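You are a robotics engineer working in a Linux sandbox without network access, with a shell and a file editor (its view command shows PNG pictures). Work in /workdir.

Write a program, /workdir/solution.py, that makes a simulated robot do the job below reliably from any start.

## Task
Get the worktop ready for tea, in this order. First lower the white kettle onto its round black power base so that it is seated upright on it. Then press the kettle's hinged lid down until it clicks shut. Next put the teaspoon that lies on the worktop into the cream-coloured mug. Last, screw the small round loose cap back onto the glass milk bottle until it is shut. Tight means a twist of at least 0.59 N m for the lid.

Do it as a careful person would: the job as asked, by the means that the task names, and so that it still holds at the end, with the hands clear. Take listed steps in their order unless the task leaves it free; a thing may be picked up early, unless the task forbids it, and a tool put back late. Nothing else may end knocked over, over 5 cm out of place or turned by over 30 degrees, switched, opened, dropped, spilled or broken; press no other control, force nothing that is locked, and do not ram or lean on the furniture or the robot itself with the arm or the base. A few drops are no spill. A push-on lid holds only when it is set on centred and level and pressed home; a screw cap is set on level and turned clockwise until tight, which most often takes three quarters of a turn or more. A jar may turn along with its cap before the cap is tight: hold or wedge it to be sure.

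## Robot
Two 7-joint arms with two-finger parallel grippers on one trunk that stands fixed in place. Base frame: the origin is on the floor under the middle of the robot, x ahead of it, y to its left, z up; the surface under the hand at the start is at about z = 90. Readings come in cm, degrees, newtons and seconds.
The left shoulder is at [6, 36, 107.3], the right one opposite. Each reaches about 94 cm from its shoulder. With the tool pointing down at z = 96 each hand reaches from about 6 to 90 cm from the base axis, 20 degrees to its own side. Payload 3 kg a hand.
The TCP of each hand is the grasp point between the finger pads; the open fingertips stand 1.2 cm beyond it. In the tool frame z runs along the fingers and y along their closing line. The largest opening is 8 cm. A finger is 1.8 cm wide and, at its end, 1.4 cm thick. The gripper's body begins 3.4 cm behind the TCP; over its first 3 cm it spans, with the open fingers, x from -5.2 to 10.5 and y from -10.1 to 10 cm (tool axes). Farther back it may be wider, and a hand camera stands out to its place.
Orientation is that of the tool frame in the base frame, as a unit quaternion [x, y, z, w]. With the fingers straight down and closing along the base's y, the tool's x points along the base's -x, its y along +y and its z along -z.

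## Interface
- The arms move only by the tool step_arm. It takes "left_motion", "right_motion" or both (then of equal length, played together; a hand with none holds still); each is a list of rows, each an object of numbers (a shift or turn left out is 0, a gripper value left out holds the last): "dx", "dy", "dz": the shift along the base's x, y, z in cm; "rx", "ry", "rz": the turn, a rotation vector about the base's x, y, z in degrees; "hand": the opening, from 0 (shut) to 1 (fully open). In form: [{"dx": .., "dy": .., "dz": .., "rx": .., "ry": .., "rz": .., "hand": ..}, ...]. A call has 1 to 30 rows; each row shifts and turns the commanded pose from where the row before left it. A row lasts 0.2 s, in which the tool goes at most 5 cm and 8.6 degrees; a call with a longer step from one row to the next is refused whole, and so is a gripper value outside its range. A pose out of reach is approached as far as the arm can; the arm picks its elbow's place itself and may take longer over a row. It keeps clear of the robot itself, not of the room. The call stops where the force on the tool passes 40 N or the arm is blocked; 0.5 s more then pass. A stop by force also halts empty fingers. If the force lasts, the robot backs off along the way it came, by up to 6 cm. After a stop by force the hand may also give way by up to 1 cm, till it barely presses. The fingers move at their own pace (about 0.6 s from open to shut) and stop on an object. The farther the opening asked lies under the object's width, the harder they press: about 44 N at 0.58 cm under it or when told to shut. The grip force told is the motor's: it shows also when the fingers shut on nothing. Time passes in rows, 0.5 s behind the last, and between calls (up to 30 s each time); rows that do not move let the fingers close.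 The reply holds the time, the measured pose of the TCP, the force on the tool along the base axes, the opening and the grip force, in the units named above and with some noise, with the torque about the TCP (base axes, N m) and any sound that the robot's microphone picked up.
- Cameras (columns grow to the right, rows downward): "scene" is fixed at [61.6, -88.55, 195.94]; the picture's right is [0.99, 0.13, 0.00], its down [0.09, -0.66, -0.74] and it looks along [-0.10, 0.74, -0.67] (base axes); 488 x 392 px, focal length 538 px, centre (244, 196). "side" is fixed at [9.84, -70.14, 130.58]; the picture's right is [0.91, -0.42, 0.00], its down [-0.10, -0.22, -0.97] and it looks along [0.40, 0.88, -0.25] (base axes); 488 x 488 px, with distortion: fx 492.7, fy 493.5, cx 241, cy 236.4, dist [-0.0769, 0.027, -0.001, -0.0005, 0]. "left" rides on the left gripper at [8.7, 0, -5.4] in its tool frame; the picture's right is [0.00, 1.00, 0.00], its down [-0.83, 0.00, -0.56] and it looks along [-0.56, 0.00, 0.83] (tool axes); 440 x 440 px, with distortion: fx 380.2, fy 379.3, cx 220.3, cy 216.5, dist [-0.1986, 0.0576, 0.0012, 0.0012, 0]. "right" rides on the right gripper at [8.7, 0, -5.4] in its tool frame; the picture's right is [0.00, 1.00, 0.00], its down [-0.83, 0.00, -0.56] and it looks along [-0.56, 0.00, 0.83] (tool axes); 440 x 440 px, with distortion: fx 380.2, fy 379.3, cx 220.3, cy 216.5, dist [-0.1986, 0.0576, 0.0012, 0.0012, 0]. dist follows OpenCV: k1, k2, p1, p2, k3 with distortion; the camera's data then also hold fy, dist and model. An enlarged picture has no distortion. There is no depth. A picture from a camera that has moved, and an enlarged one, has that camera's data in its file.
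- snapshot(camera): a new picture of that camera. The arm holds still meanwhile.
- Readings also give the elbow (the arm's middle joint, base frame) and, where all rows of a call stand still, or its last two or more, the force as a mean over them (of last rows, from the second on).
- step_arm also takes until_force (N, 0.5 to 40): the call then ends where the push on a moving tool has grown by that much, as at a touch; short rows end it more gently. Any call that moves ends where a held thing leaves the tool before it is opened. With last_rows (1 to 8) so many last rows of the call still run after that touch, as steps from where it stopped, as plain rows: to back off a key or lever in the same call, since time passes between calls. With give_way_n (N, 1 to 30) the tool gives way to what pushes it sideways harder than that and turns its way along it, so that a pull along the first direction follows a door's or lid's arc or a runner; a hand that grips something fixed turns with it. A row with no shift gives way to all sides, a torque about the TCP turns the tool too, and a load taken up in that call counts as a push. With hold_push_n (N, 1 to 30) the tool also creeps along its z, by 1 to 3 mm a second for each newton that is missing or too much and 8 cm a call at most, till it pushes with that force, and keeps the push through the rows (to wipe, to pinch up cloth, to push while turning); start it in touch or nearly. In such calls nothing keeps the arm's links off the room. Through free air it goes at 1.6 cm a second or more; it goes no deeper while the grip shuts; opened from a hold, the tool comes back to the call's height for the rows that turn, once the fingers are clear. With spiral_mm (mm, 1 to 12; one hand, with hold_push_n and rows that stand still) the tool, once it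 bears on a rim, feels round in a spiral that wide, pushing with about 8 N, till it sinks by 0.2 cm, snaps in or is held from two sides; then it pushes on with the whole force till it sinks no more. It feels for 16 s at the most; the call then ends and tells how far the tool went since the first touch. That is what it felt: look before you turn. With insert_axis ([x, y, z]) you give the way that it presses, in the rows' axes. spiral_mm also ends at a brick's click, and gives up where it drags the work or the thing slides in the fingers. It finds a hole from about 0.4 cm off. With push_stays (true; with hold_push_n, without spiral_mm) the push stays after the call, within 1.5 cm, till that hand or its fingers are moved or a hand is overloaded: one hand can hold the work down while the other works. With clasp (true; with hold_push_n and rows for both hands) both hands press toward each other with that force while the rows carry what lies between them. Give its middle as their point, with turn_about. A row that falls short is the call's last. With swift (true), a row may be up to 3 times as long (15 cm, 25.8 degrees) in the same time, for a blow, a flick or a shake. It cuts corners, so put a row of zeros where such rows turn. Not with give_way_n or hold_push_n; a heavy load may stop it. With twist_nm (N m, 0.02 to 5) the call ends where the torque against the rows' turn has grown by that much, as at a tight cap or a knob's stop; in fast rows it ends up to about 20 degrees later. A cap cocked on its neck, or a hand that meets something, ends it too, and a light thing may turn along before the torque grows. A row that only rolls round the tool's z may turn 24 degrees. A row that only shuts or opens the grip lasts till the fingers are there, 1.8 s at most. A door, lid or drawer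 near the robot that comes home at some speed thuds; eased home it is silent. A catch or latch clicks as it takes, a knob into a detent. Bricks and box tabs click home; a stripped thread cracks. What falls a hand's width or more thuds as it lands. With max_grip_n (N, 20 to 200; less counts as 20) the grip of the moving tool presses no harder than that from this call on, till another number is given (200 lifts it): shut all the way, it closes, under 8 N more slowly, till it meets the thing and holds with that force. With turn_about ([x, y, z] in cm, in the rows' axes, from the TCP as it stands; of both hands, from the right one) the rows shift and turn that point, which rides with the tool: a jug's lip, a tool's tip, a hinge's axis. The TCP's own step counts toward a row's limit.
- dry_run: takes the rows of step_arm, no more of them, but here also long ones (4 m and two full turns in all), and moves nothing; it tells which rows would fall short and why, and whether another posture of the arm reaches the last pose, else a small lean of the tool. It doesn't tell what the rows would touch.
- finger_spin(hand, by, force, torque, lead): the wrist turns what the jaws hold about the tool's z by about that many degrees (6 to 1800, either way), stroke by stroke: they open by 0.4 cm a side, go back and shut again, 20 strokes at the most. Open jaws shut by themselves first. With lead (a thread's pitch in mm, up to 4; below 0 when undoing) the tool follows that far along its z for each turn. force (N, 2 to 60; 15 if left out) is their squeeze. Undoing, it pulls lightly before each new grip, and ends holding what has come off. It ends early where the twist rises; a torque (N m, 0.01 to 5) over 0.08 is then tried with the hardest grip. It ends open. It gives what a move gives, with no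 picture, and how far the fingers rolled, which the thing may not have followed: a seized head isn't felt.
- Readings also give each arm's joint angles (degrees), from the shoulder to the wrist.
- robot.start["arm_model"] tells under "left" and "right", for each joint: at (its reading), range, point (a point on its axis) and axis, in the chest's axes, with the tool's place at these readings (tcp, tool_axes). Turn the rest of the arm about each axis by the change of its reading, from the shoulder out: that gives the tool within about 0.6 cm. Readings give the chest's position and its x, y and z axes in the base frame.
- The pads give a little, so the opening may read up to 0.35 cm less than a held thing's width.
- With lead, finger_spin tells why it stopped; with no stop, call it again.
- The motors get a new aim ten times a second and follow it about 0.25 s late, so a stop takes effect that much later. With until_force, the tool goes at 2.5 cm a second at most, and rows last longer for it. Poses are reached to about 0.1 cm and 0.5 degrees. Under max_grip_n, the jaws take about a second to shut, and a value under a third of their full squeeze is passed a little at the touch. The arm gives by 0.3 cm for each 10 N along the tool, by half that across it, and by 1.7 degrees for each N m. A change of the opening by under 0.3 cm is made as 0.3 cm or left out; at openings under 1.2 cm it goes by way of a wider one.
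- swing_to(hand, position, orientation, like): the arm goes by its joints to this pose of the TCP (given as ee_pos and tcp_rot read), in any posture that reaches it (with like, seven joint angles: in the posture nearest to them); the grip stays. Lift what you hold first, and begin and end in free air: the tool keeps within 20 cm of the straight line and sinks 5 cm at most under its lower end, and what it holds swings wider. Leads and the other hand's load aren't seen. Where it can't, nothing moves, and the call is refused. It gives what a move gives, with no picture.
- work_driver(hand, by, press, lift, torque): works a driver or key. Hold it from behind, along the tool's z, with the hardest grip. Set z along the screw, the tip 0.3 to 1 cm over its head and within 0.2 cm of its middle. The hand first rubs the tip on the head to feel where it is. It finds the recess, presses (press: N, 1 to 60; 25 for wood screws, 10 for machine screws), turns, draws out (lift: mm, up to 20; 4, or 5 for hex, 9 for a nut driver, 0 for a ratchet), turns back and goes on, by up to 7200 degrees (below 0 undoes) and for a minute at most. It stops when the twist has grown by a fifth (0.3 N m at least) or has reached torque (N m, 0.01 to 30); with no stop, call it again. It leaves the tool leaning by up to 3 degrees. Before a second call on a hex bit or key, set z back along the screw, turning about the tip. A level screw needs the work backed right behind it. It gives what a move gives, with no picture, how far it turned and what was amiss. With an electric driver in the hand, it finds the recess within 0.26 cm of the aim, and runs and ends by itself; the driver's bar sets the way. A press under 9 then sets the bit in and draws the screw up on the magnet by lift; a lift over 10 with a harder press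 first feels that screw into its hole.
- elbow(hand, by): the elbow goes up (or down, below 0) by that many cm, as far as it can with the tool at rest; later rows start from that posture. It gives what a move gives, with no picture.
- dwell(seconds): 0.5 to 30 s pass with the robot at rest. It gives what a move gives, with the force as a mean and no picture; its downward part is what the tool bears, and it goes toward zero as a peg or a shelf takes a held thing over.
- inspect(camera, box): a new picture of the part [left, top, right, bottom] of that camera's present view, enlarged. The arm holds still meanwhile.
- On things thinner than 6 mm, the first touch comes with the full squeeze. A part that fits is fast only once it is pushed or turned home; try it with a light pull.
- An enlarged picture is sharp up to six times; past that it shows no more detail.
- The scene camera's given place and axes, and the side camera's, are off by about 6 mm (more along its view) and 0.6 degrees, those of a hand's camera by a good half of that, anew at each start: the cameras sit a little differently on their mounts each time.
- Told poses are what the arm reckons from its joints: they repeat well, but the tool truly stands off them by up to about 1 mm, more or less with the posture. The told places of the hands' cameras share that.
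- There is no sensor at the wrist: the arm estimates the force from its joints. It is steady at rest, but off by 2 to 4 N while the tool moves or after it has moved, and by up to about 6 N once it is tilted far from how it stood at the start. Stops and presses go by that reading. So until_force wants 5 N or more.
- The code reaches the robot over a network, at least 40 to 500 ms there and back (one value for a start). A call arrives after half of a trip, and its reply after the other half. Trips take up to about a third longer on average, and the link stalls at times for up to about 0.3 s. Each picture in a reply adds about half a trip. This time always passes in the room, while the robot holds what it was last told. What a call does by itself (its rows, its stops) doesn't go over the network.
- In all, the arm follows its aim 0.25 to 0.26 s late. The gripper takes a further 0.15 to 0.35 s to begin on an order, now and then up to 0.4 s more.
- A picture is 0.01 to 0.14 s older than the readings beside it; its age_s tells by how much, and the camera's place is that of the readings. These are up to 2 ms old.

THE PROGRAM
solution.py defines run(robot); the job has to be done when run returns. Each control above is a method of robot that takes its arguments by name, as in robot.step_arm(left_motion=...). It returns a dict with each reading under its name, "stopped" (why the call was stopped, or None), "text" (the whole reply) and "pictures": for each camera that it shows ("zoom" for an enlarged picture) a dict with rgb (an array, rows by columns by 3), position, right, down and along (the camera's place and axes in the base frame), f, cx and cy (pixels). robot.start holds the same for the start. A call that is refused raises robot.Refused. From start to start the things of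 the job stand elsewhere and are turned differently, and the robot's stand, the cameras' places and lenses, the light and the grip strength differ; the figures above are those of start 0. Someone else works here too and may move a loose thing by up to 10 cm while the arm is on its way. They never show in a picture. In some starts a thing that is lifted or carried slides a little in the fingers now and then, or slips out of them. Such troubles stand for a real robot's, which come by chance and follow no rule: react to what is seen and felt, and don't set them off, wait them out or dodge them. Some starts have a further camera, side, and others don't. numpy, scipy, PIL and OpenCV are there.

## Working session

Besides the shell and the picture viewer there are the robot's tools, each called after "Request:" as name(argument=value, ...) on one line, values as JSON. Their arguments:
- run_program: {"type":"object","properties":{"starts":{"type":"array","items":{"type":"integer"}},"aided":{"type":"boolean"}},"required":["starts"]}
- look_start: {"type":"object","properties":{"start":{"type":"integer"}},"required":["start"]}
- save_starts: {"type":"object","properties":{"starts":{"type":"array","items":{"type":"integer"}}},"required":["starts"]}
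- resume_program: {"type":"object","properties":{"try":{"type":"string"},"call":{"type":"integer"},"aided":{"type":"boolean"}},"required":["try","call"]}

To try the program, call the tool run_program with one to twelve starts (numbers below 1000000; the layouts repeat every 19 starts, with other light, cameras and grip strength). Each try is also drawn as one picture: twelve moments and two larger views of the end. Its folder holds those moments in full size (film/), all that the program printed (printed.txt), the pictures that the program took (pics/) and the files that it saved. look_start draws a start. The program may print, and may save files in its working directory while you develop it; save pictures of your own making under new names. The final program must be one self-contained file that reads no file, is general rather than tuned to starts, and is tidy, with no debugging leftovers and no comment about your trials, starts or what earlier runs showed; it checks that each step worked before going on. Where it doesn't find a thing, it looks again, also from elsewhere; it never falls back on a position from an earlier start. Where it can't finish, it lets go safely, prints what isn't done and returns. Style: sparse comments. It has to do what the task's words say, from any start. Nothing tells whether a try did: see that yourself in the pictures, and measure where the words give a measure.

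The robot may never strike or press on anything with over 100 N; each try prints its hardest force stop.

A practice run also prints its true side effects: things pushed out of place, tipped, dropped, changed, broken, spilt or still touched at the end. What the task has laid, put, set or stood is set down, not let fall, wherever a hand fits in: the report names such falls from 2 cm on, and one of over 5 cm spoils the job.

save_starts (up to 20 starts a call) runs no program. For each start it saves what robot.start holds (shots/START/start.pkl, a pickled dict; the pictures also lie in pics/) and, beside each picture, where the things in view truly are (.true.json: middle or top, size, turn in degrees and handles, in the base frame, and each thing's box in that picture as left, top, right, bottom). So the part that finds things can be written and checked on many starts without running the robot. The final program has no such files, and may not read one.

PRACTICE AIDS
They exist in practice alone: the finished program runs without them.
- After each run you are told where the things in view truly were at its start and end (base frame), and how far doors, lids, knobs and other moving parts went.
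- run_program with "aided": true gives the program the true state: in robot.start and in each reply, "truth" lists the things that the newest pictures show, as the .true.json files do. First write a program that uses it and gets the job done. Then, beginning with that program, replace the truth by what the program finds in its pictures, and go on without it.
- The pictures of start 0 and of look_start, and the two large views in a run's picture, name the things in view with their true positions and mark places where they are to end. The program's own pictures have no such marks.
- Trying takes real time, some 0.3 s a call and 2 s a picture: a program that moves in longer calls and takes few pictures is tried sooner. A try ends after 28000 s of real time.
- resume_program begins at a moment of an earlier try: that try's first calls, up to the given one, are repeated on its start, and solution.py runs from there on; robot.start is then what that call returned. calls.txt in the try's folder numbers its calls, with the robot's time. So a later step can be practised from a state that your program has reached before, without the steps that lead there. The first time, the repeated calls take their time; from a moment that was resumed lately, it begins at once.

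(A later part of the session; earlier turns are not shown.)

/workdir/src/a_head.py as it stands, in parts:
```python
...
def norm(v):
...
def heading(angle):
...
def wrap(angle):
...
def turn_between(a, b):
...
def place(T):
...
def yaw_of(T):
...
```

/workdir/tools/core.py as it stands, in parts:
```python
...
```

```bash
cd /workdir && cat > exp/impall.py <<'EOF'
import sys; sys.path.insert(0,'/workdir/tools')
from rv import *
for a in sys.argv[1:]:
    r,s=map(int,a.split(',')); R=Run(r,s); prev=None
    for i,m in enumerate(R.meta):
        if m['tag']!='follow': prev=None; continue
        if prev is None:
            i0=i-1; p0=R.pic(i0); pose0=R.at(i0)['kettle']; imp=Imprint(p0,KINDS['kettle'],pose0); held=inv(pose0)@p0.tool; prev=1
            print('==',r,s,'imprint p',i0+1,len(imp.points))
        p=R.pic(i); pose=p.tool@inv(held)
        s0=[np.minimum(imp.contrast(p,pose,w),imp.first[w]).sum()/imp.first[w].sum() for w in (5.5,2.2,1.4)]
        out=[]
        for _ in range(3):
            new,share=imp.follow(p,pose,place(held)); out.append('%.2f d%.1f a%2.0f'%(share,norm(place(new)-place(pose)),norm(turn_between(new,pose))))
        k=R.things(i)['kettle']; c=np.array(k['centre'])-3.1*heading(k['yaw'])
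        print('p',i+1,'still',np.round(s0,2),' | '.join(out),' true off',(c-place(pose))[:2].round(1),'tilt',k.get('tilt'),'yaw',wrap(k['yaw']-yaw_of(pose)).round(0))
EOF
head -20 tools/vz.py; time python3 exp/impall.py 35,8 35,10 35,13 35,18 36,13 36,18 2>&1 | cut -c1-170
```

```text
import sys; sys.path.insert(0,'/workdir/tools')
from core import *
from grid import grid
import pickle,json,glob,time
np.set_printoptions(precision=2,suppress=True,linewidth=200)
def load(s): return pickle.load(open(f'/workdir/shots/{s}/start.pkl','rb'))
def truth(s):
    th={}
    for f in glob.glob(f'/workdir/shots/{s}/pics/*.true.json'):
        for t in json.load(open(f))['things']: th[t['name']]=t
    return th
def raw(path):
    p=json.load(open(path[:-4]+'.json')); p['rgb']=cv2.imread(path)[:,:,::-1].copy(); return p
def bright(rgb,g=.65): return (255*(rgb[:,:,::-1]/255.)**g).astype(np.uint8).copy()
def overlay(rgb,pix,k=2,col=(0,255,0),im=None):
    if im is None: im=cv2.resize(bright(rgb),None,fx=k,fy=k,interpolation=cv2.INTER_CUBIC)
    for u in pix.reshape(-1,2): cv2.circle(im,tuple(((u+.5)*k*16-8).astype(int).tolist()),8,col,-1,cv2.LINE_AA,4)
    return im
def save(ims,cols,size=None,name='a'): cv2.imwrite(f'/workdir/viz/{name}.png',grid(ims,cols,size))
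TIMER={0:(69,48),1:(69,53),2:(64,58),3:(69,53),4:(64,48),6:(69,48),7:(74,48),8:(69,53),9:(69,53),10:(69,48),11:(74,48),12:(74,53),13:(74,48),14:(69,53),16:(64,48),17:(64,48),18:(69,53)}
== 35 8 imprint p 15 32
p 16 still [0.98 0.98 0.97] 0.83 d0.7 a 1 | 0.76 d0.7 a 1 | 0.97 d0.1 a 0  true off [ 0.9 -0.4] tilt 2 yaw -0.0
p 17 still [0.96 0.92 0.91] 0.82 d1.2 a 2 | 0.82 d0.4 a 1 | 0.82 d1.0 a 2  true off [ 0.5 -0.6] tilt 1 yaw 0.0
p 18 still [0.95 0.92 0.88] 0.79 d0.6 a 2 | 0.78 d0.7 a 1 | 0.78 d0.7 a 1  true off [ 0.5 -0.7] tilt 1 yaw -0.0
p 19 still [0.98 0.89 0.81] 0.80 d0.1 a 1 | 0.77 d0.2 a 0 | 0.77 d0.2 a 1  true off [ 0.1 -0.7] tilt 1 yaw -0.0
p 20 still [0.97 0.93 0.84] 0.89 d0.0 a 0 | 0.86 d0.1 a 1 | 0.89 d0.0 a 0  true off [ 0.2 -0.8] tilt 1 yaw -0.0
p 21 still [0.92 0.89 0.83] 0.91 d0.1 a 0 | 0.88 d1.2 a 3 | 0.91 d0.1 a 0  true off [ 0.3 -0.9] tilt 2 yaw 0.0
p 22 still [0.75 0.79 0.81] 0.84 d1.9 a 5 | 0.84 d1.9 a 5 | 0.85 d2.0 a 4  true off [ 0.1 -0.9] tilt 2 yaw -1.0
p 23 still [0.71 0.75 0.74] 0.88 d0.6 a 2 | 0.90 d0.2 a 0 | 0.79 d1.4 a 4  true off [-0.3 -0. ] tilt 3 yaw -0.0
p 24 still [0.71 0.73 0.73] 0.92 d1.2 a 4 | 0.89 d1.1 a 3 | 0.93 d1.1 a 4  true off [-0.3 -0.3] tilt 2 yaw -1.0
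p 25 still [0.78 0.71 0.69] 0.94 d1.4 a 4 | 0.93 d1.3 a 4 | 0.93 d1.5 a 4  true off [-0.4 -0.2] tilt 2 yaw -0.0
p 26 still [0.95 0.81 0.71] 0.83 d0.1 a 1 | 0.86 d0.2 a 1 | 0.87 d0.3 a 1  true off [-0.3 -0.2] tilt 1 yaw 0.0
p 27 still [0.86 0.76 0.7 ] 0.89 d0.2 a 1 | 0.92 d2.0 a 5 | 0.90 d0.4 a 1  true off [-0.3 -0.2] tilt 2 yaw 0.0
== 35 10 imprint p 12 47
p 13 still [0.99 0.98 0.97] 0.97 d0.0 a 0 | 0.97 d0.0 a 0 | 0.97 d0.0 a 0  true off [-0.1 -0.1] tilt 1 yaw -0.0
p 14 still [0.96 0.95 0.94] 0.94 d0.0 a 0 | 0.94 d0.0 a 0 | 0.94 d0.0 a 0  true off [-0.  -0.1] tilt 0 yaw 1.0
p 15 still [0.94 0.94 0.94] 0.93 d0.0 a 0 | 0.93 d0.0 a 0 | 0.94 d0.0 a 0  true off [0. 0.] tilt 0 yaw 0.0
p 16 still [0.94 0.95 0.94] 0.94 d0.0 a 0 | 0.94 d0.0 a 0 | 0.91 d0.4 a 1  true off [0.1 0. ] tilt 0 yaw 0.0
p 17 still [0.92 0.93 0.92] 0.92 d0.0 a 0 | 0.92 d0.0 a 0 | 0.92 d0.0 a 0  true off [-0.1 -0.1] tilt 0 yaw 0.0
p 18 still [0.91 0.92 0.91] 0.91 d0.0 a 0 | 0.91 d0.0 a 0 | 0.91 d0.0 a 0  true off [ 0. -0.] tilt 0 yaw -0.0
p 19 still [0.94 0.92 0.91] 0.92 d0.1 a 0 | 0.92 d0.1 a 0 | 0.92 d0.1 a 0  true off [0. 0.] tilt 0 yaw 0.0
p 20 still [0.91 0.9  0.9 ] 0.89 d0.0 a 0 | 0.89 d0.0 a 0 | 0.89 d0.0 a 0  true off [ 0.1 -0.1] tilt 0 yaw -0.0
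p 21 still [0.91 0.9  0.88] 0.87 d0.0 a 0 | 0.88 d0.0 a 0 | 0.88 d0.0 a 0  true off [-0.  -0.1] tilt 0 yaw 0.0
p 22 still [0.92 0.91 0.91] 0.90 d0.0 a 0 | 0.90 d0.0 a 0 | 0.90 d0.0 a 0  true off [0.  0.1] tilt 0 yaw 0.0
p 23 still [0.92 0.91 0.9 ] 0.90 d0.0 a 0 | 0.90 d0.0 a 0 | 0.90 d0.0 a 0  true off [ 0. -0.] tilt 0 yaw 0.0
== 35 13 imprint p 12 47
p 13 still [0.98 0.97 0.95] 0.97 d0.2 a 1 | 0.97 d0.1 a 1 | 0.97 d0.2 a 1  true off [0.1 0.3] tilt 1 yaw 0.0
p 14 still [0.94 0.94 0.92] 0.93 d0.2 a 1 | 0.94 d0.2 a 1 | 0.94 d0.2 a 1  true off [0.2 0.2] tilt 0 yaw 0.0
p 15 still [0.91 0.89 0.87] 0.90 d0.2 a 1 | 0.90 d0.2 a 1 | 0.90 d0.2 a 1  true off [0.2 0.2] tilt 1 yaw -0.0
p 16 still [0.93 0.91 0.89] 0.93 d0.2 a 1 | 0.85 d0.1 a 1 | 0.92 d0.1 a 1  true off [0.1 0.2] tilt 1 yaw 0.0
p 17 still [0.85 0.84 0.82] 0.85 d0.2 a 1 | 0.84 d0.2 a 1 | 0.85 d0.2 a 1  true off [0.3 0.1] tilt 0 yaw 0.0
p 18 still [0.9  0.9  0.87] 0.91 d0.2 a 1 | 0.90 d0.2 a 1 | 0.90 d0.2 a 1  true off [0.2 0.2] tilt 1 yaw 0.0
p 19 still [0.89 0.9  0.88] 0.91 d0.2 a 0 | 0.91 d0.2 a 0 | 0.91 d0.1 a 0  true off [0.2 0.2] tilt 1 yaw 0.0
p 20 still [0.38 0.17 0.17] 0.81 d2.6 a 9 | 0.77 d2.6 a 8 | 0.80 d2.6 a 9  true off [-0.9  0.2] tilt 10 yaw 1.0
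p 21 still [0.61 0.43 0.33] 0.74 d1.8 a 8 | 0.78 d0.7 a 7 | 0.76 d1.0 a 7  true off [-3.7 -0.2] tilt 4 yaw 12.0
p 22 still [0.57 0.38 0.31] 0.73 d1.1 a 7 | 0.73 d1.0 a 7 | 0.73 d1.0 a 7  true off [-2.5 -0.6] tilt 5 yaw 13.0
p 23 still [0.62 0.41 0.32] 0.74 d0.8 a 7 | 0.76 d0.8 a 7 | 0.76 d0.8 a 7  true off [-2.3 -0.8] tilt 5 yaw 14.0
p 24 still [0.62 0.45 0.35] 0.74 d0.9 a 7 | 0.75 d0.8 a 7 | 0.76 d1.4 a 7  true off [-2.2 -0.9] tilt 5 yaw 14.0
== 35 13 imprint p 41 30
p 42 still [1.   1.   0.99] 0.98 d0.1 a 0 | 0.98 d0.0 a 0 | 0.98 d0.0 a 0  true off [ 0.  -0.1] tilt 0 yaw 1.0
p 43 still [0.96 0.97 0.96] 0.96 d0.1 a 0 | 0.96 d0.1 a 0 | 0.96 d0.1 a 0  true off [0.1 0. ] tilt 0 yaw 1.0
p 44 still [0.96 0.96 0.95] 0.95 d0.1 a 0 | 0.95 d0.1 a 0 | 0.95 d0.1 a 0  true off [0.  0.1] tilt 0 yaw 1.0
p 45 still [0.96 0.95 0.94] 0.94 d0.1 a 0 | 0.93 d0.1 a 0 | 0.94 d0.1 a 0  true off [-0.   0.1] tilt 0 yaw 1.0
p 46 still [0.8  0.55 0.49] 0.86 d0.6 a 2 | 0.86 d0.6 a 2 | 0.86 d0.6 a 2  true off [-0.1  0.2] tilt 2 yaw 2.0
p 47 still [0.75 0.45 0.39] 0.86 d0.4 a 2 | 0.85 d0.4 a 1 | 0.86 d0.4 a 2  true off [-0.4  0.4] tilt 1 yaw 2.0
p 48 still [0.51 0.24 0.23] 0.80 d0.6 a 8 | 0.80 d0.6 a 8 | 0.80 d0.6 a 7  true off [-0.3  0.2] tilt 5 yaw -4.0
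p 49 still [0.58 0.29 0.25] 0.59 d0.6 a 5 | 0.86 d1.3 a 7 | 0.85 d1.3 a 7  true off [-0.8 -0.5] tilt 2 yaw -3.0
p 50 still [0.74 0.62 0.61] 0.83 d0.3 a 2 | 0.83 d0.3 a 2 | 0.84 d0.4 a 2  true off [-1.3 -0.3] tilt 5 yaw 4.0
p 51 still [0.72 0.61 0.59] 0.82 d0.3 a 2 | 0.81 d0.3 a 2 | 0.82 d0.3 a 2  true off [-0.6  0.2] tilt 1 yaw 4.0
p 52 still [0.73 0.61 0.59] 0.84 d0.2 a 2 | 0.84 d0.3 a 2 | 0.84 d0.2 a 2  true off [-0.5  0.1] tilt 0 yaw 4.0
p 53 still [0.75 0.62 0.61] 0.87 d0.3 a 1 | 0.87 d0.3 a 1 | 0.87 d0.1 a 2  true off [-0.4  0.2] tilt 1 yaw 4.0
p 54 still [0.76 0.63 0.6 ] 0.86 d0.3 a 1 | 0.89 d0.3 a 1 | 0.89 d0.3 a 1  true off [-0.7  0.2] tilt 0 yaw 4.0
p 55 still [0.76 0.64 0.61] 0.90 d0.3 a 1 | 0.90 d0.3 a 1 | 0.90 d0.3 a 1  true off [-0.5  0.2] tilt 0 yaw 4.0
p 56 still [0.76 0.64 0.61] 0.92 d0.3 a 2 | 0.92 d0.2 a 2 | 0.92 d0.2 a 2  true off [-0.5  0.3] tilt 0 yaw 4.0
== 35 18 imprint p 12 36
p 13 still [0.9  0.88 0.84] 0.84 d0.0 a 0 | 0.84 d0.0 a 0 | 0.84 d0.0 a 0  true off [ 0.2 -0.2] tilt 1 yaw -1.0
p 14 still [0.89 0.88 0.85] 0.86 d0.0 a 0 | 0.86 d0.0 a 0 | 0.86 d0.0 a 0  true off [ 0.3 -0.1] tilt 0 yaw -1.0
p 15 still [0.9  0.88 0.85] 0.87 d0.0 a 0 | 0.86 d0.0 a 0 | 0.87 d0.1 a 0  true off [ 0.3 -0. ] tilt 0 yaw -1.0
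p 16 still [0.92 0.87 0.84] 0.87 d0.0 a 0 | 0.87 d0.0 a 0 | 0.87 d0.1 a 0  true off [ 0.3 -0.1] tilt 0 yaw -2.0
p 17 still [0.91 0.86 0.81] 0.85 d0.1 a 0 | 0.85 d0.1 a 0 | 0.85 d0.1 a 0  true off [ 0.2 -0.1] tilt 0 yaw -1.0
p 18 still [0.88 0.81 0.76] 0.80 d0.1 a 0 | 0.78 d0.1 a 0 | 0.78 d0.1 a 0  true off [ 0.3 -0.1] tilt 0 yaw -2.0
p 19 still [0.86 0.79 0.75] 0.78 d0.1 a 0 | 0.78 d0.1 a 0 | 0.78 d0.1 a 0  true off [ 0.2 -0.2] tilt 0 yaw -2.0
p 20 still [0.85 0.79 0.74] 0.79 d0.1 a 0 | 0.79 d0.1 a 0 | 0.78 d0.1 a 0  true off [ 0.2 -0.1] tilt 0 yaw -1.0
p 21 still [0.63 0.48 0.39] 0.74 d0.6 a 4 | 0.74 d1.3 a 4 | 0.74 d0.5 a 4  true off [0.  0.2] tilt 2 yaw 2.0
p 22 still [0.53 0.38 0.27] 0.69 d1.4 a 4 | 0.69 d1.4 a 4 | 0.69 d1.4 a 4  true off [-0.2  0.5] tilt 2 yaw 2.0
p 23 still [0.54 0.38 0.28] 0.71 d1.4 a 4 | 0.71 d1.3 a 4 | 0.71 d1.3 a 4  true off [0.1 0.9] tilt 2 yaw 2.0
p 24 still [0.22 0.11 0.08] 0.25 d2.7 a13 | 0.22 d2.6 a12 | 0.22 d2.3 a12  true off [0.3 1.3] tilt 4 yaw 2.0
p 25 still [0.22 0.11 0.08] 0.21 d2.5 a12 | 0.25 d2.3 a13 | 0.24 d2.7 a13  true off [0.1 0.7] tilt 1 yaw 3.0
p 26 still [0.21 0.09 0.06] 0.24 d2.7 a13 | 0.24 d2.8 a13 | 0.21 d2.3 a12  true off [0.3 0.6] tilt 1 yaw 2.0
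p 27 still [0.21 0.08 0.05] 0.24 d2.5 a13 | 0.23 d2.5 a13 | 0.21 d2.5 a12  true off [0.2 0.8] tilt 1 yaw 3.0
p 28 still [0.18 0.06 0.04] 0.23 d2.3 a12 | 0.25 d2.2 a11 | 0.22 d2.6 a11  true off [0.1 0.8] tilt 1 yaw 3.0
p 29 still [0.17 0.06 0.04] 0.20 d4.8 a14 | 0.21 d3.3 a13 | 0.17 d4.4 a12  true off [0.1 0.7] tilt 1 yaw 3.0
p 30 still [0.21 0.08 0.05] 0.29 d5.6 a16 | 0.25 d2.2 a11 | 0.26 d2.7 a12  true off [0.2 0.6] tilt 1 yaw 3.0
p 31 still [0.21 0.08 0.04] 0.25 d4.3 a13 | 0.27 d5.5 a16 | 0.27 d5.3 a15  true off [0.2 0.7] tilt 1 yaw 2.0
p 32 still [0.52 0.41 0.31] 0.68 d1.1 a 3 | 0.67 d1.1 a 3 | 0.67 d1.2 a 3  true off [0.1 0.7] tilt 1 yaw 2.0
p 33 still [0.57 0.48 0.38] 0.68 d0.7 a 2 | 0.70 d1.0 a 3 | 0.69 d0.7 a 2  true off [0.3 0.3] tilt 4 yaw 2.0
p 34 still [0.52 0.44 0.33] 0.69 d0.8 a 2 | 0.69 d0.8 a 2 | 0.69 d0.7 a 2  true off [ 0.2 -0.3] tilt 0 yaw 2.0
p 35 still [0.47 0.39 0.31] 0.69 d1.1 a 3 | 0.69 d1.1 a 3 | 0.70 d1.1 a 3  true off [ 0.3 -0.3] tilt 1 yaw 2.0
== 35 18 imprint p 45 12
p 46 still [0.39 0.28 0.19] 0.46 d1.2 a 8 | 0.48 d2.2 a 8 | 0.46 d1.3 a 7  true off [-0.  -0.2] tilt 1 yaw 0.0
p 47 still [0.33 0.19 0.15] 0.42 d2.8 a 9 | 0.40 d2.7 a 9 | 0.44 d3.2 a10  true off [ 0.  -0.1] tilt 1 yaw 0.0
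p 48 still [0.16 0.02 0.02] 0.20 d1.5 a 4 | 0.22 d4.0 a11 | 0.30 d1.7 a 4  true off [-0.   0.1] tilt 0 yaw 0.0
p 49 still [0.33 0.25 0.23] 0.43 d0.8 a 4 | 0.43 d0.8 a 3 | 0.43 d0.7 a 3  true off [-0.  0.] tilt 0 yaw 1.0
p 50 still [0.79 0.47 0.36] 0.55 d0.8 a 5 | 0.54 d0.7 a 4 | 0.55 d0.8 a 4  true off [-0.  -0.1] tilt 1 yaw 0.0
p 51 still [0.35 0.26 0.19] 0.72 d3.3 a 8 | 0.72 d3.8 a 9 | 0.71 d3.2 a 8  true off [-0.1  0. ] tilt 2 yaw 2.0
p 52 still [0.45 0.21 0.18] 0.49 d3.7 a 8 | 0.58 d4.1 a 9 | 0.61 d3.6 a 6  true off [-0.5  0.3] tilt 1 yaw 2.0
p 53 still [0.54 0.39 0.28] 0.59 d1.8 a 9 | 0.60 d2.9 a10 | 0.63 d2.6 a10  true off [-0.4  0.3] tilt 1 yaw 2.0
p 54 still [0.45 0.34 0.25] 0.64 d0.5 a 4 | 0.60 d2.4 a 9 | 0.62 d0.6 a 8  true off [-0.3  0.5] tilt 1 yaw 2.0
p 55 still [0.41 0.38 0.3 ] 0.63 d3.0 a14 | 0.60 d2.8 a 7 | 0.58 d2.7 a 5  true off [-0.2  0.4] tilt 1 yaw 1.0
p 56 still [0.63 0.49 0.34] 0.70 d1.4 a 4 | 0.61 d1.0 a 5 | 0.61 d0.3 a 2  true off [-0.2  0.4] tilt 1 yaw 2.0
p 57 still [0.58 0.46 0.34] 0.59 d1.0 a 6 | 0.58 d0.8 a 6 | 0.67 d2.5 a 5  true off [-0.2  0.6] tilt 1 yaw 2.0
p 58 still [0.49 0.47 0.43] 0.66 d0.7 a 2 | 0.64 d1.1 a 5 | 0.67 d1.1 a 6  true off [-0.3  0.5] tilt 1 yaw 2.0
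p 59 still [0.58 0.36 0.26] 0.58 d1.5 a 4 | 0.70 d2.6 a12 | 0.58 d1.0 a 2  true off [-0.3  0.4] tilt 1 yaw 2.0
p 60 still [0.62 0.44 0.38] 0.59 d0.3 a 5 | 0.55 d1.2 a 4 | 0.58 d0.8 a 3  true off [-0.4  0.5] tilt 1 yaw 2.0
p 61 still [0.55 0.36 0.27] 0.72 d3.8 a10 | 0.66 d2.4 a 7 | 0.66 d2.5 a 9  true off [-0.6  0.4] tilt 1 yaw 4.0
p 62 still [0.5  0.35 0.26] 0.64 d4.6 a12 | 0.64 d3.4 a 8 | 0.60 d0.8 a 3  true off [-0.8  0.6] tilt 2 yaw 4.0
p 63 still [0.47 0.35 0.29] 0.54 d0.3 a 3 | 0.53 d1.2 a 4 | 0.64 d4.2 a11  true off [-0.8  0.6] tilt 2 yaw 4.0
p 64 still [0.5  0.34 0.28] 0.70 d3.9 a10 | 0.70 d3.8 a 9 | 0.72 d3.6 a 9  true off [-0.8  0.6] tilt 2 yaw 4.0
p 65 still [0.44 0.37 0.3 ] 0.57 d0.3 a 4 | 0.71 d4.2 a11 | 0.68 d3.1 a 8  true off [-0.6  0.6] tilt 1 yaw 4.0
p 66 still [0.43 0.38 0.31] 0.56 d0.8 a 2 | 0.56 d0.4 a 4 | 0.53 d0.9 a 2  true off [-0.6  0.7] tilt 1 yaw 5.0
p 67 still [0.48 0.39 0.32] 0.63 d3.4 a 8 | 0.70 d3.5 a10 | 0.66 d2.3 a 8  true off [-0.5  0.7] tilt 1 yaw 4.0
p 68 still [0.53 0.41 0.33] 0.65 d2.3 a 7 | 0.61 d1.4 a 3 | 0.61 d2.7 a11  true off [-0.5  0.7] tilt 1 yaw 4.0
== 35 18 imprint p 78 20
p 79 still [0.35 0.22 0.16] 0.35 d4.7 a11 | 0.36 d5.1 a13 | 0.36 d3.8 a 9  true off [-0.  -0.2] tilt 1 yaw -1.0
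p 80 still [0.3  0.09 0.06] 0.25 d2.7 a 4 | 0.31 d2.0 a 7 | 0.26 d2.9 a 5  true off [-0. -0.] tilt 0 yaw -0.0
p 81 still [0.24 0.07 0.05] 0.20 d1.4 a 4 | 0.21 d0.6 a 3 | 0.20 d1.5 a 5  true off [-0.  -0.1] tilt 1 yaw -0.0
p 82 still [0.19 0.02 0.03] 0.21 d2.0 a 4 | 0.21 d2.3 a 5 | 0.22 d2.2 a 5  true off [ 0.  -0.1] tilt 0 yaw -0.0
p 83 still [0.28 0.17 0.12] 0.36 d3.8 a 7 | 0.38 d4.1 a 7 | 0.43 d5.3 a 9  true off [-0.2 -0. ] tilt 0 yaw -0.0
p 84 still [0.57 0.16 0.21] 0.50 d2.2 a 7 | 0.50 d2.2 a 8 | 0.49 d2.2 a 8  true off [ 0.1 -0.1] tilt 0 yaw -1.0
p 85 still [0.43 0.2  0.15] 0.46 d1.5 a 8 | 0.42 d1.6 a 9 | 0.43 d1.5 a 9  true off [ 0.1 -0. ] tilt 0 yaw -1.0
p 86 still [0.49 0.35 0.31] 0.45 d0.8 a 3 | 0.42 d0.7 a 2 | 0.45 d0.9 a 3  true off [-0.1 -0.1] tilt 0 yaw -0.0
p 87 still [0.42 0.29 0.27] 0.41 d1.4 a 5 | 0.43 d1.3 a 5 | 0.41 d1.2 a 4  true off [-0. -0.] tilt 0 yaw -0.0
p 88 still [0.43 0.28 0.21] 0.42 d1.0 a 3 | 0.37 d1.2 a 6 | 0.36 d1.1 a 4  true off [-0.  0.] tilt 0 yaw -0.0
p 89 still [0.44 0.24 0.17] 0.32 d0.5 a 2 | 0.33 d0.8 a 2 | 0.33 d0.8 a 2  true off [ 0.1 -0. ] tilt 0 yaw -0.0
p 90 still [0.44 0.26 0.19] 0.37 d0.8 a 3 | 0.38 d1.1 a 3 | 0.37 d0.9 a 3  true off [-0.  0.] tilt 0 yaw -0.0
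p 91 still [0.49 0.22 0.21] 0.38 d0.6 a 2 | 0.38 d0.7 a 2 | 0.38 d0.7 a 2  true off [-0.   0.1] tilt 0 yaw -0.0
p 92 still [0.4  0.16 0.16] 0.35 d0.6 a 3 | 0.34 d0.4 a 4 | 0.34 d0.7 a 3  true off [ 0. -0.] tilt 1 yaw -1.0
p 93 still [0.43 0.19 0.16] 0.36 d1.7 a 4 | 0.37 d1.9 a 5 | 0.35 d1.8 a 5  true off [-0.1  0. ] tilt 1 yaw -1.0
p 94 still [0.41 0.21 0.17] 0.32 d0.6 a 2 | 0.33 d1.9 a 6 | 0.32 d1.3 a 3  true off [0.1 0.1] tilt 0 yaw -0.0
p 95 still [0.41 0.2  0.17] 0.33 d1.3 a 3 | 0.33 d1.0 a 2 | 0.33 d1.3 a 3  true off [-0.1 -0. ] tilt 1 yaw -1.0
p 96 still [0.44 0.2  0.19] 0.33 d1.1 a 3 | 0.34 d1.3 a 4 | 0.33 d1.2 a 3  true off [-0.  -0.1] tilt 1 yaw -0.0
p 97 still [0.42 0.21 0.18] 0.40 d1.8 a 5 | 0.39 d1.7 a 4 | 0.40 d1.9 a 5  true off [ 0. -0.] tilt 1 yaw -0.0
p 98 still [0.4  0.19 0.17] 0.42 d1.7 a 4 | 0.42 d1.7 a 4 | 0.42 d1.7 a 4  true off [-0.  0.] tilt 1 yaw -1.0
p 99 still [0.43 0.19 0.18] 0.33 d1.0 a 3 | 0.33 d1.5 a 4 | 0.33 d1.1 a 3  true off [ 0.1 -0. ] tilt 1 yaw -1.0
p 100 still [0.4  0.2  0.19] 0.32 d1.4 a 4 | 0.32 d1.3 a 3 | 0.32 d1.2 a 3  true off [-0.1 -0. ] tilt 1 yaw -1.0
p 101 still [0.39 0.21 0.2 ] 0.32 d1.3 a 3 | 0.32 d1.3 a 3 | 0.32 d0.7 a 1  true off [-0.1 -0. ] tilt 1 yaw -1.0
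== 35 18 imprint p 111 8
p 112 still [0.23 0.25 0.22] 0.61 d1.3 a 6 | 0.58 d1.4 a 6 | 0.60 d1.5 a 5  true off [0.1 0.1] tilt 3 yaw -0.0
p 113 still [0.33 0.2  0.17] 0.59 d3.7 a 9 | 0.54 d3.0 a 7 | 0.60 d3.9 a12  true off [0.1 0.7] tilt 1 yaw -0.0
p 114 still [0.17 0.07 0.05] 0.60 d1.8 a 6 | 0.53 d1.4 a 4 | 0.46 d0.7 a 1  true off [-0.6  0.1] tilt 2 yaw 2.0
p 115 still [0.12 0.07 0.01] 0.31 d6.9 a17 | 0.24 d2.2 a 5 | 0.30 d6.4 a14  true off [-0.5  0.2] tilt 2 yaw 1.0
< truncated lines 152-156 >
...0 still [0.55 0.6  0.46] 0.76 d1.3 a 5 | 0.76 d0.9 a 3 | 0.79 d0.9 a 4  true off [-0.5  0.7] tilt 2 yaw 2.0
p 121 still [0.61 0.64 0.53] 0.81 d0.8 a 3 | 0.80 d0.7 a 3 | 0.81 d0.8 a 3  true off [-0.4  0.8] tilt 2 yaw 1.0
p 122 still [0.62 0.48 0.33] 0.90 d0.8 a 4 | 0.84 d0.7 a 2 | 0.84 d0.7 a 2  true off [-0.4  1. ] tilt 3 yaw 1.0
p 123 still [0.66 0.45 0.34] 0.83 d1.1 a 4 | 0.84 d1.2 a 4 | 0.87 d1.9 a 7  true off [-0.3  1.1] tilt 3 yaw 1.0
p 124 still [0.63 0.48 0.35] 0.74 d0.6 a 2 | 0.75 d0.7 a 3 | 0.76 d0.8 a 3  true off [-0.5  1.3] tilt 4 yaw 1.0
p 125 still [0.64 0.48 0.34] 0.77 d0.6 a 2 | 0.85 d2.4 a 7 | 0.85 d2.3 a 8  true off [-0.7  1. ] tilt 3 yaw 2.0
p 126 still [0.61 0.45 0.3 ] 0.84 d0.7 a 3 | 0.82 d0.7 a 3 | 0.85 d0.8 a 4  true off [-0.9  1. ] tilt 4 yaw 2.0
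p 127 still [0.67 0.47 0.32] 0.86 d0.6 a 3 | 0.86 d0.7 a 3 | 0.82 d0.5 a 2  true off [-1.   0.8] tilt 3 yaw 2.0
p 128 still [0.56 0.51 0.33] 0.89 d0.5 a 2 | 0.91 d0.9 a 3 | 0.91 d0.9 a 3  true off [-1.   0.8] tilt 4 yaw 2.0
p 129 still [0.65 0.5  0.35] 0.79 d1.0 a 4 | 0.78 d1.1 a 5 | 0.79 d0.9 a 4  true off [-1.   0.8] tilt 4 yaw 2.0
p 130 still [0.66 0.52 0.38] 0.79 d0.9 a 4 | 0.78 d0.5 a 1 | 0.75 d1.0 a 4  true off [-1.2  0.7] tilt 4 yaw 2.0
p 131 still [0.65 0.44 0.33] 0.76 d1.1 a 4 | 0.79 d0.6 a 2 | 0.80 d0.6 a 3  true off [-1.1  0.7] tilt 3 yaw 2.0
p 132 still [0.63 0.44 0.32] 0.76 d0.9 a 3 | 0.76 d0.8 a 3 | 0.75 d0.6 a 2  true off [-1.   0.7] tilt 4 yaw 2.0
p 133 still [0.63 0.46 0.31] 0.87 d2.0 a 7 | 0.82 d1.7 a 5 | 0.87 d2.1 a 7  true off [-1.   0.8] tilt 3 yaw 1.0
p 134 still [0.62 0.47 0.26] 0.79 d0.5 a 3 | 0.78 d0.5 a 2 | 0.79 d0.4 a 2  true off [-1.   0.7] tilt 4 yaw 2.0
== 35 18 imprint p 144 2
p 145 still [0.73 0.43 0.42] 0.58 d1.2 a 3 | 0.58 d1.1 a 3 | 0.58 d1.3 a 4  true off [0. 0.] tilt 1 yaw -0.0
p 146 still [0.7  0.51 0.44] 0.32 d1.4 a 7 | 0.30 d0.5 a 5 | 0.31 d0.9 a 6  true off [ 0.2 -0. ] tilt 1 yaw -1.0
p 147 still [0.59 0.04 0.01] 0.77 d0.2 a 6 | 0.78 d0.3 a 7 | 0.77 d0.4 a 6  true off [0.1 0. ] tilt 1 yaw -1.0
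p 148 still [0.6  0.35 0.33] 0.57 d1.4 a 4 | 0.57 d0.3 a 1 | 0.58 d0.3 a 1  true off [ 0.1 -0.1] tilt 0 yaw -0.0
p 149 still [0.56 0.52 0.56] 0.57 d1.3 a 4 | 0.57 d1.0 a 3 | 0.57 d0.3 a 2  true off [ 0.1 -0. ] tilt 1 yaw -1.0
p 150 still [0.63 0.47 0.47] 0.58 d0.2 a 1 | 0.58 d0.2 a 1 | 0.58 d0.2 a 1  true off [ 0.1 -0. ] tilt 1 yaw -0.0
p 151 still [0.91 0.35 0.35] 0.90 d5.1 a11 | 0.58 d1.2 a 3 | 0.58 d1.1 a 3  true off [ 0.2 -0.1] tilt 1 yaw -1.0
p 152 still [0.42 0.39 0.1 ] 0.46 d1.2 a 3 | 0.46 d1.1 a 3 | 0.46 d1.0 a 3  true off [ 0.1 -0.1] tilt 1 yaw -1.0
p 153 still [0.16 0.52 0.2 ] 0.46 d0.9 a 3 | 0.46 d0.9 a 4 | 0.45 d0.1 a 1  true off [ 0.1 -0.1] tilt 1 yaw -0.0
p 154 still [0.15 0.5  0.17] 0.46 d0.5 a 3 | 0.45 d1.0 a 4 | 0.46 d1.1 a 5  true off [ 0.1 -0.1] tilt 1 yaw -0.0
p 155 still [0.17 0.52 0.21] 0.45 d1.3 a 5 | 0.46 d1.1 a 3 | 0.46 d0.3 a 2  true off [ 0.2 -0. ] tilt 1 yaw -0.0
p 156 still [0.13 0.5  0.17] 0.45 d0.3 a 2 | 0.46 d1.6 a 5 | 0.43 d0.9 a 2  true off [-0.  0.] tilt 2 yaw 1.0
p 157 still [0.28 0.5  0.18] 0.46 d1.6 a 5 | 0.46 d1.6 a 4 | 0.45 d0.5 a 3  true off [0.3 0.4] tilt 1 yaw 1.0
p 158 still [0.27 0.52 0.19] 0.45 d0.9 a 3 | 0.45 d0.4 a 2 | 0.45 d1.0 a 3  true off [0.3 0.4] tilt 0 yaw 0.0
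p 159 still [0.26 0.5  0.16] 0.45 d2.1 a 6 | 0.44 d0.7 a 3 | 0.45 d1.5 a 4  true off [0.2 0.4] tilt 0 yaw 1.0
p 160 still [0.32 0.5  0.2 ] 0.44 d0.6 a 3 | 0.45 d1.9 a 6 | 0.45 d1.9 a 5  true off [0.2 0.3] tilt 0 yaw 1.0
p 161 still [0.27 0.43 0.12] 0.44 d0.4 a 3 | 0.44 d1.7 a 5 | 0.44 d2.6 a 7  true off [0.3 0.4] tilt 1 yaw 1.0
p 162 still [0.21 0.43 0.14] 0.44 d1.6 a 5 | 0.45 d0.6 a 2 | 0.45 d2.3 a 6  true off [0.2 0.4] tilt 0 yaw 1.0
p 163 still [0.25 0.4  0.14] 0.46 d3.0 a 8 | 0.45 d1.0 a 4 | 0.45 d1.9 a 6  true off [0.2 0.6] tilt 1 yaw 1.0
p 164 still [0.74 0.45 0.41] 0.46 d1.6 a 6 | 0.46 d2.0 a 8 | 0.46 d0.8 a 5  true off [0.4 0.6] tilt 1 yaw 2.0
p 165 still [0.74 0.41 0.38] 0.46 d1.1 a 5 | 0.46 d1.6 a 6 | 0.46 d1.4 a 6  true off [ 0.1 -0.3] tilt 3 yaw 3.0
p 166 still [0.75 0.43 0.41] 0.46 d2.7 a 9 | 0.62 d5.8 a18 | 0.47 d1.3 a 4  true off [ 0.1 -0.8] tilt 1 yaw 2.0
p 167 still [0.76 0.39 0.39] 0.47 d2.8 a 8 | 0.47 d1.6 a 6 | 0.47 d2.7 a 8  true off [ 0.1 -0.7] tilt 1 yaw 2.0
== 35 18 imprint p 177 7
p 178 still [0.28 0.07 0.01] 0.75 d5.8 a12 | 0.75 d5.7 a12 | 0.73 d5.7 a12  true off [0.1 0.1] tilt 0 yaw -0.0
p 179 still [0.47 0.18 0.13] 0.62 d5.7 a17 | 0.61 d5.5 a16 | 0.66 d6.7 a20  true off [ 0.1 -0. ] tilt 0 yaw -0.0
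p 180 still [0.32 0.1  0.08] 0.62 d6.3 a17 | 0.58 d6.3 a17 | 0.58 d6.0 a16  true off [0.2 0. ] tilt 0 yaw -0.0
p 181 still [0.44 0.32 0.34] 0.77 d0.8 a 9 | 0.64 d0.9 a 4 | 0.72 d0.7 a 4  true off [0. 0.] tilt 0 yaw 0.0
p 182 still [0.15 0.08 0.03] 0.89 d1.6 a15 | 0.90 d1.7 a14 | 0.87 d1.9 a14  true off [0.2 0.1] tilt 0 yaw -0.0
p 183 still [0.03 0.01 0.01] 0.49 d3.4 a16 | 0.52 d3.7 a15 | 0.48 d3.3 a15  true off [0.1 0.1] tilt 0 yaw 0.0
p 184 still [0.39 0.12 0.08] 0.54 d1.9 a16 | 0.54 d1.8 a16 | 0.54 d1.9 a15  true off [ 0.2 -0. ] tilt 0 yaw 0.0
p 185 still [0.82 0.34 0.28] 0.44 d0.7 a 4 | 0.43 d0.6 a 4 | 0.42 d0.6 a 4  true off [0.  0.2] tilt 1 yaw 1.0
p 186 still [0.84 0.27 0.17] 0.35 d0.8 a 4 | 0.35 d0.5 a 2 | 0.36 d0.1 a 1  true off [0.2 0.1] tilt 2 yaw -0.0
p 187 still [0.82 0.23 0.19] 0.37 d2.0 a 5 | 0.26 d0.3 a 0 | 0.25 d0.2 a 0  true off [0.2 0.1] tilt 2 yaw 0.0
p 188 still [0.91 0.29 0.22] 0.33 d0.9 a 5 | 0.29 d0.2 a 1 | 0.35 d2.0 a 6  true off [0.  0.2] tilt 2 yaw 1.0
p 189 still [0.9  0.27 0.23] 0.37 d0.5 a 3 | 0.36 d0.7 a 5 | 0.31 d0.5 a 3  true off [0.1 0.1] tilt 2 yaw 1.0
p 190 still [0.91 0.28 0.21] 0.30 d0.2 a 2 | 0.34 d0.5 a 1 | 0.29 d0.2 a 2  true off [0.2 0.5] tilt 1 yaw 0.0
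p 191 still [0.91 0.26 0.23] 0.37 d1.3 a 6 | 0.32 d1.0 a 3 | 0.41 d0.6 a 2  true off [0.2 0.5] tilt 1 yaw 0.0
p 192 still [0.92 0.27 0.25] 0.44 d0.4 a 3 | 0.44 d0.4 a 2 | 0.32 d0.5 a 2  true off [0.2 0.5] tilt 1 yaw 1.0
p 193 still [0.78 0.3  0.21] 0.45 d0.6 a 4 | 0.35 d0.6 a 1 | 0.44 d0.9 a 4  true off [0.1 0.5] tilt 1 yaw 1.0
p 194 still [0.79 0.31 0.21] 0.46 d0.1 a 3 | 0.46 d0.5 a 3 | 0.35 d0.4 a 3  true off [0.  0.7] tilt 1 yaw 2.0
p 195 still [0.78 0.3  0.22] 0.46 d0.3 a 2 | 0.44 d0.5 a 2 | 0.45 d0.1 a 3  true off [-0.2  0.5] tilt 1 yaw 2.0
p 196 still [0.74 0.35 0.24] 0.49 d0.2 a 3 | 0.49 d0.2 a 3 | 0.42 d0.3 a 3  true off [-0.2  0.6] tilt 1 yaw 2.0
p 197 still [0.69 0.36 0.24] 0.43 d0.7 a 4 | 0.45 d0.3 a 2 | 0.49 d0.7 a 3  true off [-0.1  0.8] tilt 1 yaw 2.0
p 198 still [0.69 0.33 0.24] 0.37 d0.1 a 2 | 0.37 d0.3 a 2 | 0.37 d0.2 a 3  true off [0.  0.9] tilt 1 yaw 3.0
p 199 still [0.68 0.32 0.23] 0.35 d0.8 a 3 | 0.34 d0.8 a 3 | 0.44 d0.1 a 3  true off [-0.   0.5] tilt 1 yaw 3.0
p 200 still [0.65 0.34 0.21] 0.45 d0.4 a 3 | 0.47 d0.2 a 3 | 0.46 d0.2 a 3  true off [-0.   0.5] tilt 1 yaw 3.0
== 35 18 imprint p 210 12
p 211 still [0.22 0.19 0.15] 0.45 d3.5 a10 | 0.54 d3.5 a10 | 0.44 d3.0 a 9  true off [ 0.1 -0. ] tilt 0 yaw 0.0
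p 212 still [0.53 0.23 0.14] 0.33 d1.6 a 5 | 0.59 d1.6 a15 | 0.38 d2.4 a 7  true off [0.1 0.1] tilt 0 yaw -0.0
p 213 still [0.1  0.05 0.01] 0.36 d4.0 a13 | 0.41 d4.5 a14 | 0.33 d3.6 a12  true off [0.1 0. ] tilt 0 yaw -0.0
p 214 still [0.11 0.05 0.02] 0.16 d0.9 a 2 | 0.17 d1.8 a 5 | 0.16 d2.0 a 5  true off [ 0.1 -0.1] tilt 0 yaw -0.0
p 215 still [0.61 0.47 0.43] 0.81 d3.1 a17 | 0.67 d1.9 a14 | 0.50 d0.6 a 6  true off [ 0.2 -0.1] tilt 0 yaw 0.0
p 216 still [0.37 0.15 0.14] 0.62 d3.5 a14 | 0.56 d3.1 a13 | 0.57 d2.6 a11  true off [0.1 0. ] tilt 0 yaw 0.0
p 217 still [0.45 0.06 0.05] 0.64 d2.1 a11 | 0.61 d2.5 a12 | 0.64 d2.4 a12  true off [ 0.1 -0. ] tilt 0 yaw 0.0
p 218 still [0.74 0.38 0.28] 0.51 d0.3 a 1 | 0.58 d0.3 a 2 | 0.58 d0.3 a 2  true off [ 0.2 -0. ] tilt 0 yaw -1.0
p 219 still [0.71 0.32 0.25] 0.63 d1.2 a 2 | 0.60 d1.4 a 2 | 0.52 d0.5 a 2  true off [ 0.1 -0.1] tilt 0 yaw -0.0
p 220 still [0.59 0.28 0.23] 0.49 d0.6 a 3 | 0.52 d0.5 a 3 | 0.49 d0.5 a 2  true off [ 0.2 -0.1] tilt 0 yaw 0.0
p 221 still [0.72 0.36 0.3 ] 0.59 d0.4 a 2 | 0.59 d0.5 a 2 | 0.59 d0.4 a 2  true off [0.1 0. ] tilt 0 yaw 0.0
p 222 still [0.74 0.4  0.32] 0.59 d0.4 a 3 | 0.60 d0.3 a 3 | 0.53 d0.3 a 1  true off [ 0.1 -0.1] tilt 0 yaw -0.0
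p 223 still [0.77 0.42 0.33] 0.63 d0.9 a 4 | 0.53 d1.1 a 6 | 0.64 d0.9 a 4  true off [0.1 0.1] tilt 0 yaw 0.0
p 224 still [0.79 0.46 0.38] 0.64 d0.8 a 4 | 0.64 d0.5 a 3 | 0.65 d1.1 a 5  true off [ 0.1 -0. ] tilt 0 yaw 0.0
p 225 still [0.78 0.47 0.4 ] 0.69 d1.6 a 6 | 0.62 d0.7 a 3 | 0.68 d0.8 a 5  true off [ 0.1 -0. ] tilt 0 yaw 0.0
p 226 still [0.78 0.47 0.39] 0.69 d0.5 a 3 | 0.68 d1.2 a 5 | 0.68 d0.4 a 4  true off [0.  0.1] tilt 0 yaw 0.0
p 227 still [0.76 0.52 0.41] 0.69 d0.7 a 3 | 0.71 d0.6 a 3 | 0.69 d0.4 a 2  true off [ 0. -0.] tilt 0 yaw -0.0
p 228 still [0.76 0.52 0.43] 0.73 d0.4 a 3 | 0.70 d0.3 a 2 | 0.70 d0.3 a 2  true off [-0.1  0.3] tilt 2 yaw 2.0
p 229 still [0.77 0.54 0.47] 0.73 d0.3 a 2 | 0.77 d0.4 a 2 | 0.73 d0.4 a 2  true off [-0.1  0.2] tilt 3 yaw 2.0
p 230 still [0.78 0.56 0.43] 0.72 d1.1 a 6 | 0.73 d2.2 a 8 | 0.74 d0.6 a 3  true off [-0.   0.7] tilt 0 yaw 2.0
p 231 still [0.77 0.56 0.43] 0.70 d0.5 a 2 | 0.72 d0.4 a 3 | 0.74 d0.9 a 4  true off [-0.1  0.6] tilt 0 yaw 3.0
p 232 still [0.78 0.55 0.4 ] 0.69 d0.3 a 2 | 0.69 d0.4 a 2 | 0.69 d0.4 a 2  true off [0.1 0.6] tilt 0 yaw 2.0
p 233 still [0.78 0.5  0.37] 0.66 d1.5 a 5 | 0.66 d0.4 a 2 | 0.66 d0.6 a 3  true off [-0.1  0.7] tilt 0 yaw 3.0
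== 35 18 imprint p 243 11
p 244 still [0.22 0.03 0.03] 0.15 d0.1 a 1 | 0.15 d0.8 a 3 | 0.15 d0.3 a 3  true off [ 0.  -0.1] tilt 1 yaw -0.0
p 245 still [0.17 0.01 0.01] 0.34 d7.4 a24 | 0.31 d7.3 a23 | 0.31 d7.7 a24  true off [0.1 0. ] tilt 0 yaw -1.0
p 246 still [0.16 0.07 0.08] 0.42 d2.2 a 9 | 0.41 d2.4 a10 | 0.42 d1.9 a 9  true off [0.1 0. ] tilt 0 yaw -1.0
p 247 still [0.21 0.12 0.11] 0.42 d4.8 a13 | 0.42 d4.1 a13 | 0.40 d4.5 a14  true off [0.  0.1] tilt 0 yaw -0.0
p 248 still [0.37 0.34 0.22] 0.58 d1.5 a14 | 0.59 d1.5 a14 | 0.59 d1.6 a14  true off [0.1 0. ] tilt 0 yaw -0.0
p 249 still [0.17 0.01 0.  ] 0.37 d5.4 a15 | 0.37 d4.9 a14 | 0.37 d5.5 a16  true off [0.  0.1] tilt 0 yaw -0.0
p 250 still [0.6  0.22 0.11] 0.51 d2.5 a 9 | 0.45 d2.7 a 9 | 0.48 d2.4 a 9  true off [0. 0.] tilt 0 yaw -1.0
p 251 still [0.61 0.33 0.27] 0.45 d0.7 a 2 | 0.33 d0.4 a 1 | 0.45 d0.7 a 2  true off [0.2 0. ] tilt 0 yaw -1.0
p 252 still [0.65 0.31 0.27] 0.32 d0.4 a 1 | 0.29 d0.2 a 1 | 0.42 d0.7 a 2  true off [0. 0.] tilt 0 yaw -0.0
p 253 still [0.56 0.34 0.32] 0.42 d0.8 a 2 | 0.43 d0.9 a 3 | 0.42 d0.6 a 2  true off [ 0. -0.] tilt 0 yaw -0.0
p 254 still [0.52 0.32 0.31] 0.41 d0.9 a 3 | 0.35 d0.8 a 3 | 0.34 d0.7 a 3  true off [-0. -0.] tilt 0 yaw -0.0
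p 255 still [0.42 0.31 0.28] 0.46 d0.9 a 3 | 0.46 d1.0 a 3 | 0.46 d0.9 a 3  true off [0.1 0.2] tilt 0 yaw -1.0
p 256 still [0.41 0.29 0.3 ] 0.47 d1.1 a 3 | 0.45 d1.0 a 4 | 0.43 d1.5 a 4  true off [-0.   0.1] tilt 0 yaw -0.0
p 257 still [0.47 0.32 0.34] 0.48 d0.9 a 3 | 0.51 d0.4 a 4 | 0.50 d0.4 a 4  true off [ 0.  -0.1] tilt 0 yaw -0.0
p 258 still [0.46 0.31 0.31] 0.50 d0.8 a 4 | 0.50 d0.5 a 1 | 0.48 d0.8 a 4  true off [0. 0.] tilt 0 yaw -0.0
p 259 still [0.48 0.33 0.31] 0.53 d1.3 a 4 | 0.53 d1.2 a 4 | 0.51 d1.4 a 5  true off [ 0. -0.] tilt 0 yaw -0.0
p 260 still [0.43 0.32 0.31] 0.47 d0.2 a 3 | 0.50 d1.4 a 4 | 0.51 d1.3 a 4  true off [0.  0.1] tilt 0 yaw 0.0
p 261 still [0.43 0.34 0.31] 0.47 d0.4 a 3 | 0.53 d1.4 a 4 | 0.50 d0.4 a 3  true off [0.2 0.1] tilt 0 yaw -0.0
p 262 still [0.43 0.32 0.34] 0.53 d0.7 a 3 | 0.52 d1.1 a 4 | 0.52 d1.5 a 4  true off [-0.  0.] tilt 1 yaw 0.0
p 263 still [0.45 0.34 0.34] 0.51 d0.7 a 3 | 0.51 d1.3 a 4 | 0.52 d0.5 a 3  true off [0.  0.2] tilt 2 yaw 1.0
p 264 still [0.43 0.35 0.32] 0.49 d0.5 a 3 | 0.49 d0.6 a 3 | 0.49 d0.8 a 3  true off [-0.   0.5] tilt 0 yaw 2.0
p 265 still [0.44 0.35 0.31] 0.50 d0.4 a 3 | 0.50 d0.6 a 3 | 0.47 d1.3 a 4  true off [-0.1  0.6] tilt 1 yaw 2.0
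p 266 still [0.49 0.35 0.31] 0.49 d0.6 a 3 | 0.50 d1.5 a 5 | 0.47 d1.0 a 2  true off [0.  0.6] tilt 0 yaw 2.0
== 36 13 imprint p 12 43
p 13 still [0.98 0.98 0.98] 0.97 d0.0 a 0 | 0.97 d0.0 a 0 | 0.97 d0.0 a 0  true off [-0.3 -0.3] tilt 0 yaw 2.0
p 14 still [0.94 0.94 0.94] 0.92 d0.3 a 1 | 0.92 d0.0 a 0 | 0.92 d0.2 a 0  true off [-0.1 -0.1] tilt 1 yaw 2.0
p 15 still [0.88 0.86 0.87] 0.85 d0.1 a 0 | 0.85 d0.2 a 0 | 0.85 d0.1 a 0  true off [-0.2 -0.2] tilt 0 yaw 2.0
p 16 still [0.9  0.88 0.88] 0.86 d0.3 a 1 | 0.86 d0.3 a 1 | 0.86 d0.2 a 0  true off [-1.2  0.3] tilt 6 yaw 2.0
== 36 18 imprint p 12 51
p 13 still [0.96 0.96 0.97] 0.97 d0.1 a 0 | 0.97 d0.0 a 0 | 0.97 d0.0 a 0  true off [ 0.  -0.1] tilt 1 yaw -0.0
p 14 still [0.95 0.91 0.89] 0.88 d0.1 a 0 | 0.89 d0.0 a 0 | 0.88 d0.1 a 0  true off [ 0. -0.] tilt 0 yaw -1.0
p 15 still [0.93 0.87 0.85] 0.82 d0.2 a 0 | 0.83 d0.1 a 0 | 0.83 d0.1 a 0  true off [0.1 0. ] tilt 0 yaw -1.0
p 16 still [0.92 0.87 0.85] 0.85 d0.1 a 0 | 0.85 d0.1 a 0 | 0.86 d0.1 a 0  true off [ 0.  -0.1] tilt 0 yaw -0.0
p 17 still [0.91 0.86 0.83] 0.84 d0.1 a 0 | 0.84 d0.0 a 0 | 0.84 d0.1 a 0  true off [0.1 0. ] tilt 0 yaw -0.0
p 18 still [0.7  0.39 0.41] 0.70 d0.2 a 2 | 0.70 d0.2 a 2 | 0.59 d0.3 a 1  true off [0.4 0.2] tilt 1 yaw -2.0
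p 19 still [0.65 0.38 0.37] 0.70 d0.5 a 2 | 0.70 d0.5 a 2 | 0.70 d0.5 a 2  true off [0.3 0.2] tilt 2 yaw -2.0
p 20 still [0.66 0.39 0.39] 0.72 d0.5 a 2 | 0.73 d0.5 a 2 | 0.73 d0.5 a 2  true off [0.4 0.2] tilt 1 yaw -2.0
p 21 still [0.66 0.39 0.44] 0.77 d0.5 a 2 | 0.77 d0.5 a 2 | 0.76 d0.4 a 2  true off [0.5 0.1] tilt 0 yaw -2.0
p 22 still [0.67 0.39 0.44] 0.67 d0.9 a 2 | 0.80 d0.4 a 2 | 0.80 d0.3 a 2  true off [0.5 0.2] tilt 0 yaw -2.0
p 23 still [0.49 0.29 0.25] 0.79 d2.3 a10 | 0.78 d2.3 a10 | 0.79 d2.6 a11  true off [ 0.2 -2. ] tilt 4 yaw -11.0
p 24 still [0.38 0.3  0.2 ] 0.46 d1.3 a 7 | 0.43 d1.2 a 8 | 0.43 d1.7 a10  true off [ 0.2 -4.4] tilt 1 yaw -24.0
p 25 still [0.33 0.27 0.2 ] 0.53 d2.1 a 9 | 0.53 d1.9 a 9 | 0.53 d1.9 a 9  true off [-0.4 -4.7] tilt 2 yaw -26.0
p 26 still [0.34 0.25 0.18] 0.40 d1.4 a 9 | 0.43 d2.2 a11 | 0.48 d2.6 a16  true off [-0.7 -4.7] tilt 2 yaw -26.0
p 27 still [0.34 0.23 0.16] 0.48 d1.7 a 9 | 0.48 d2.7 a15 | 0.53 d3.4 a16  true off [-0.6 -4.6] tilt 2 yaw -26.0
p 28 still [0.37 0.24 0.18] 0.50 d2.5 a15 | 0.53 d2.6 a16 | 0.51 d2.5 a16  true off [-0.1 -4.6] tilt 1 yaw -26.0
p 29 still [0.39 0.24 0.18] 0.46 d1.4 a10 | 0.45 d1.6 a11 | 0.47 d1.9 a10  true off [ 0.8 -4.6] tilt 1 yaw -26.0
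p 30 still [0.4  0.24 0.18] 0.54 d2.9 a16 | 0.57 d3.0 a16 | 0.49 d2.9 a15  true off [ 2.3 -4.1] tilt 1 yaw -26.0
p 31 still [0.41 0.23 0.17] 0.45 d1.5 a10 | 0.46 d1.5 a10 | 0.58 d3.1 a16  true off [ 3.6 -3. ] tilt 2 yaw -26.0
p 32 still [0.36 0.24 0.17] 0.62 d3.0 a16 | 0.61 d3.2 a16 | 0.60 d3.1 a16  true off [ 4.3 -1.6] tilt 2 yaw -26.0
p 33 still [0.36 0.24 0.18] 0.61 d2.9 a16 | 0.63 d3.1 a16 | 0.62 d3.4 a16  true off [ 4.7 -0.1] tilt 1 yaw -26.0
p 34 still [0.37 0.25 0.17] 0.64 d3.5 a16 | 0.64 d3.4 a16 | 0.64 d3.4 a16  true off [ 3.7 -0.1] tilt 8 yaw -26.0
real	0m45.596s
user	0m46.346s
sys	0m0.517s
```

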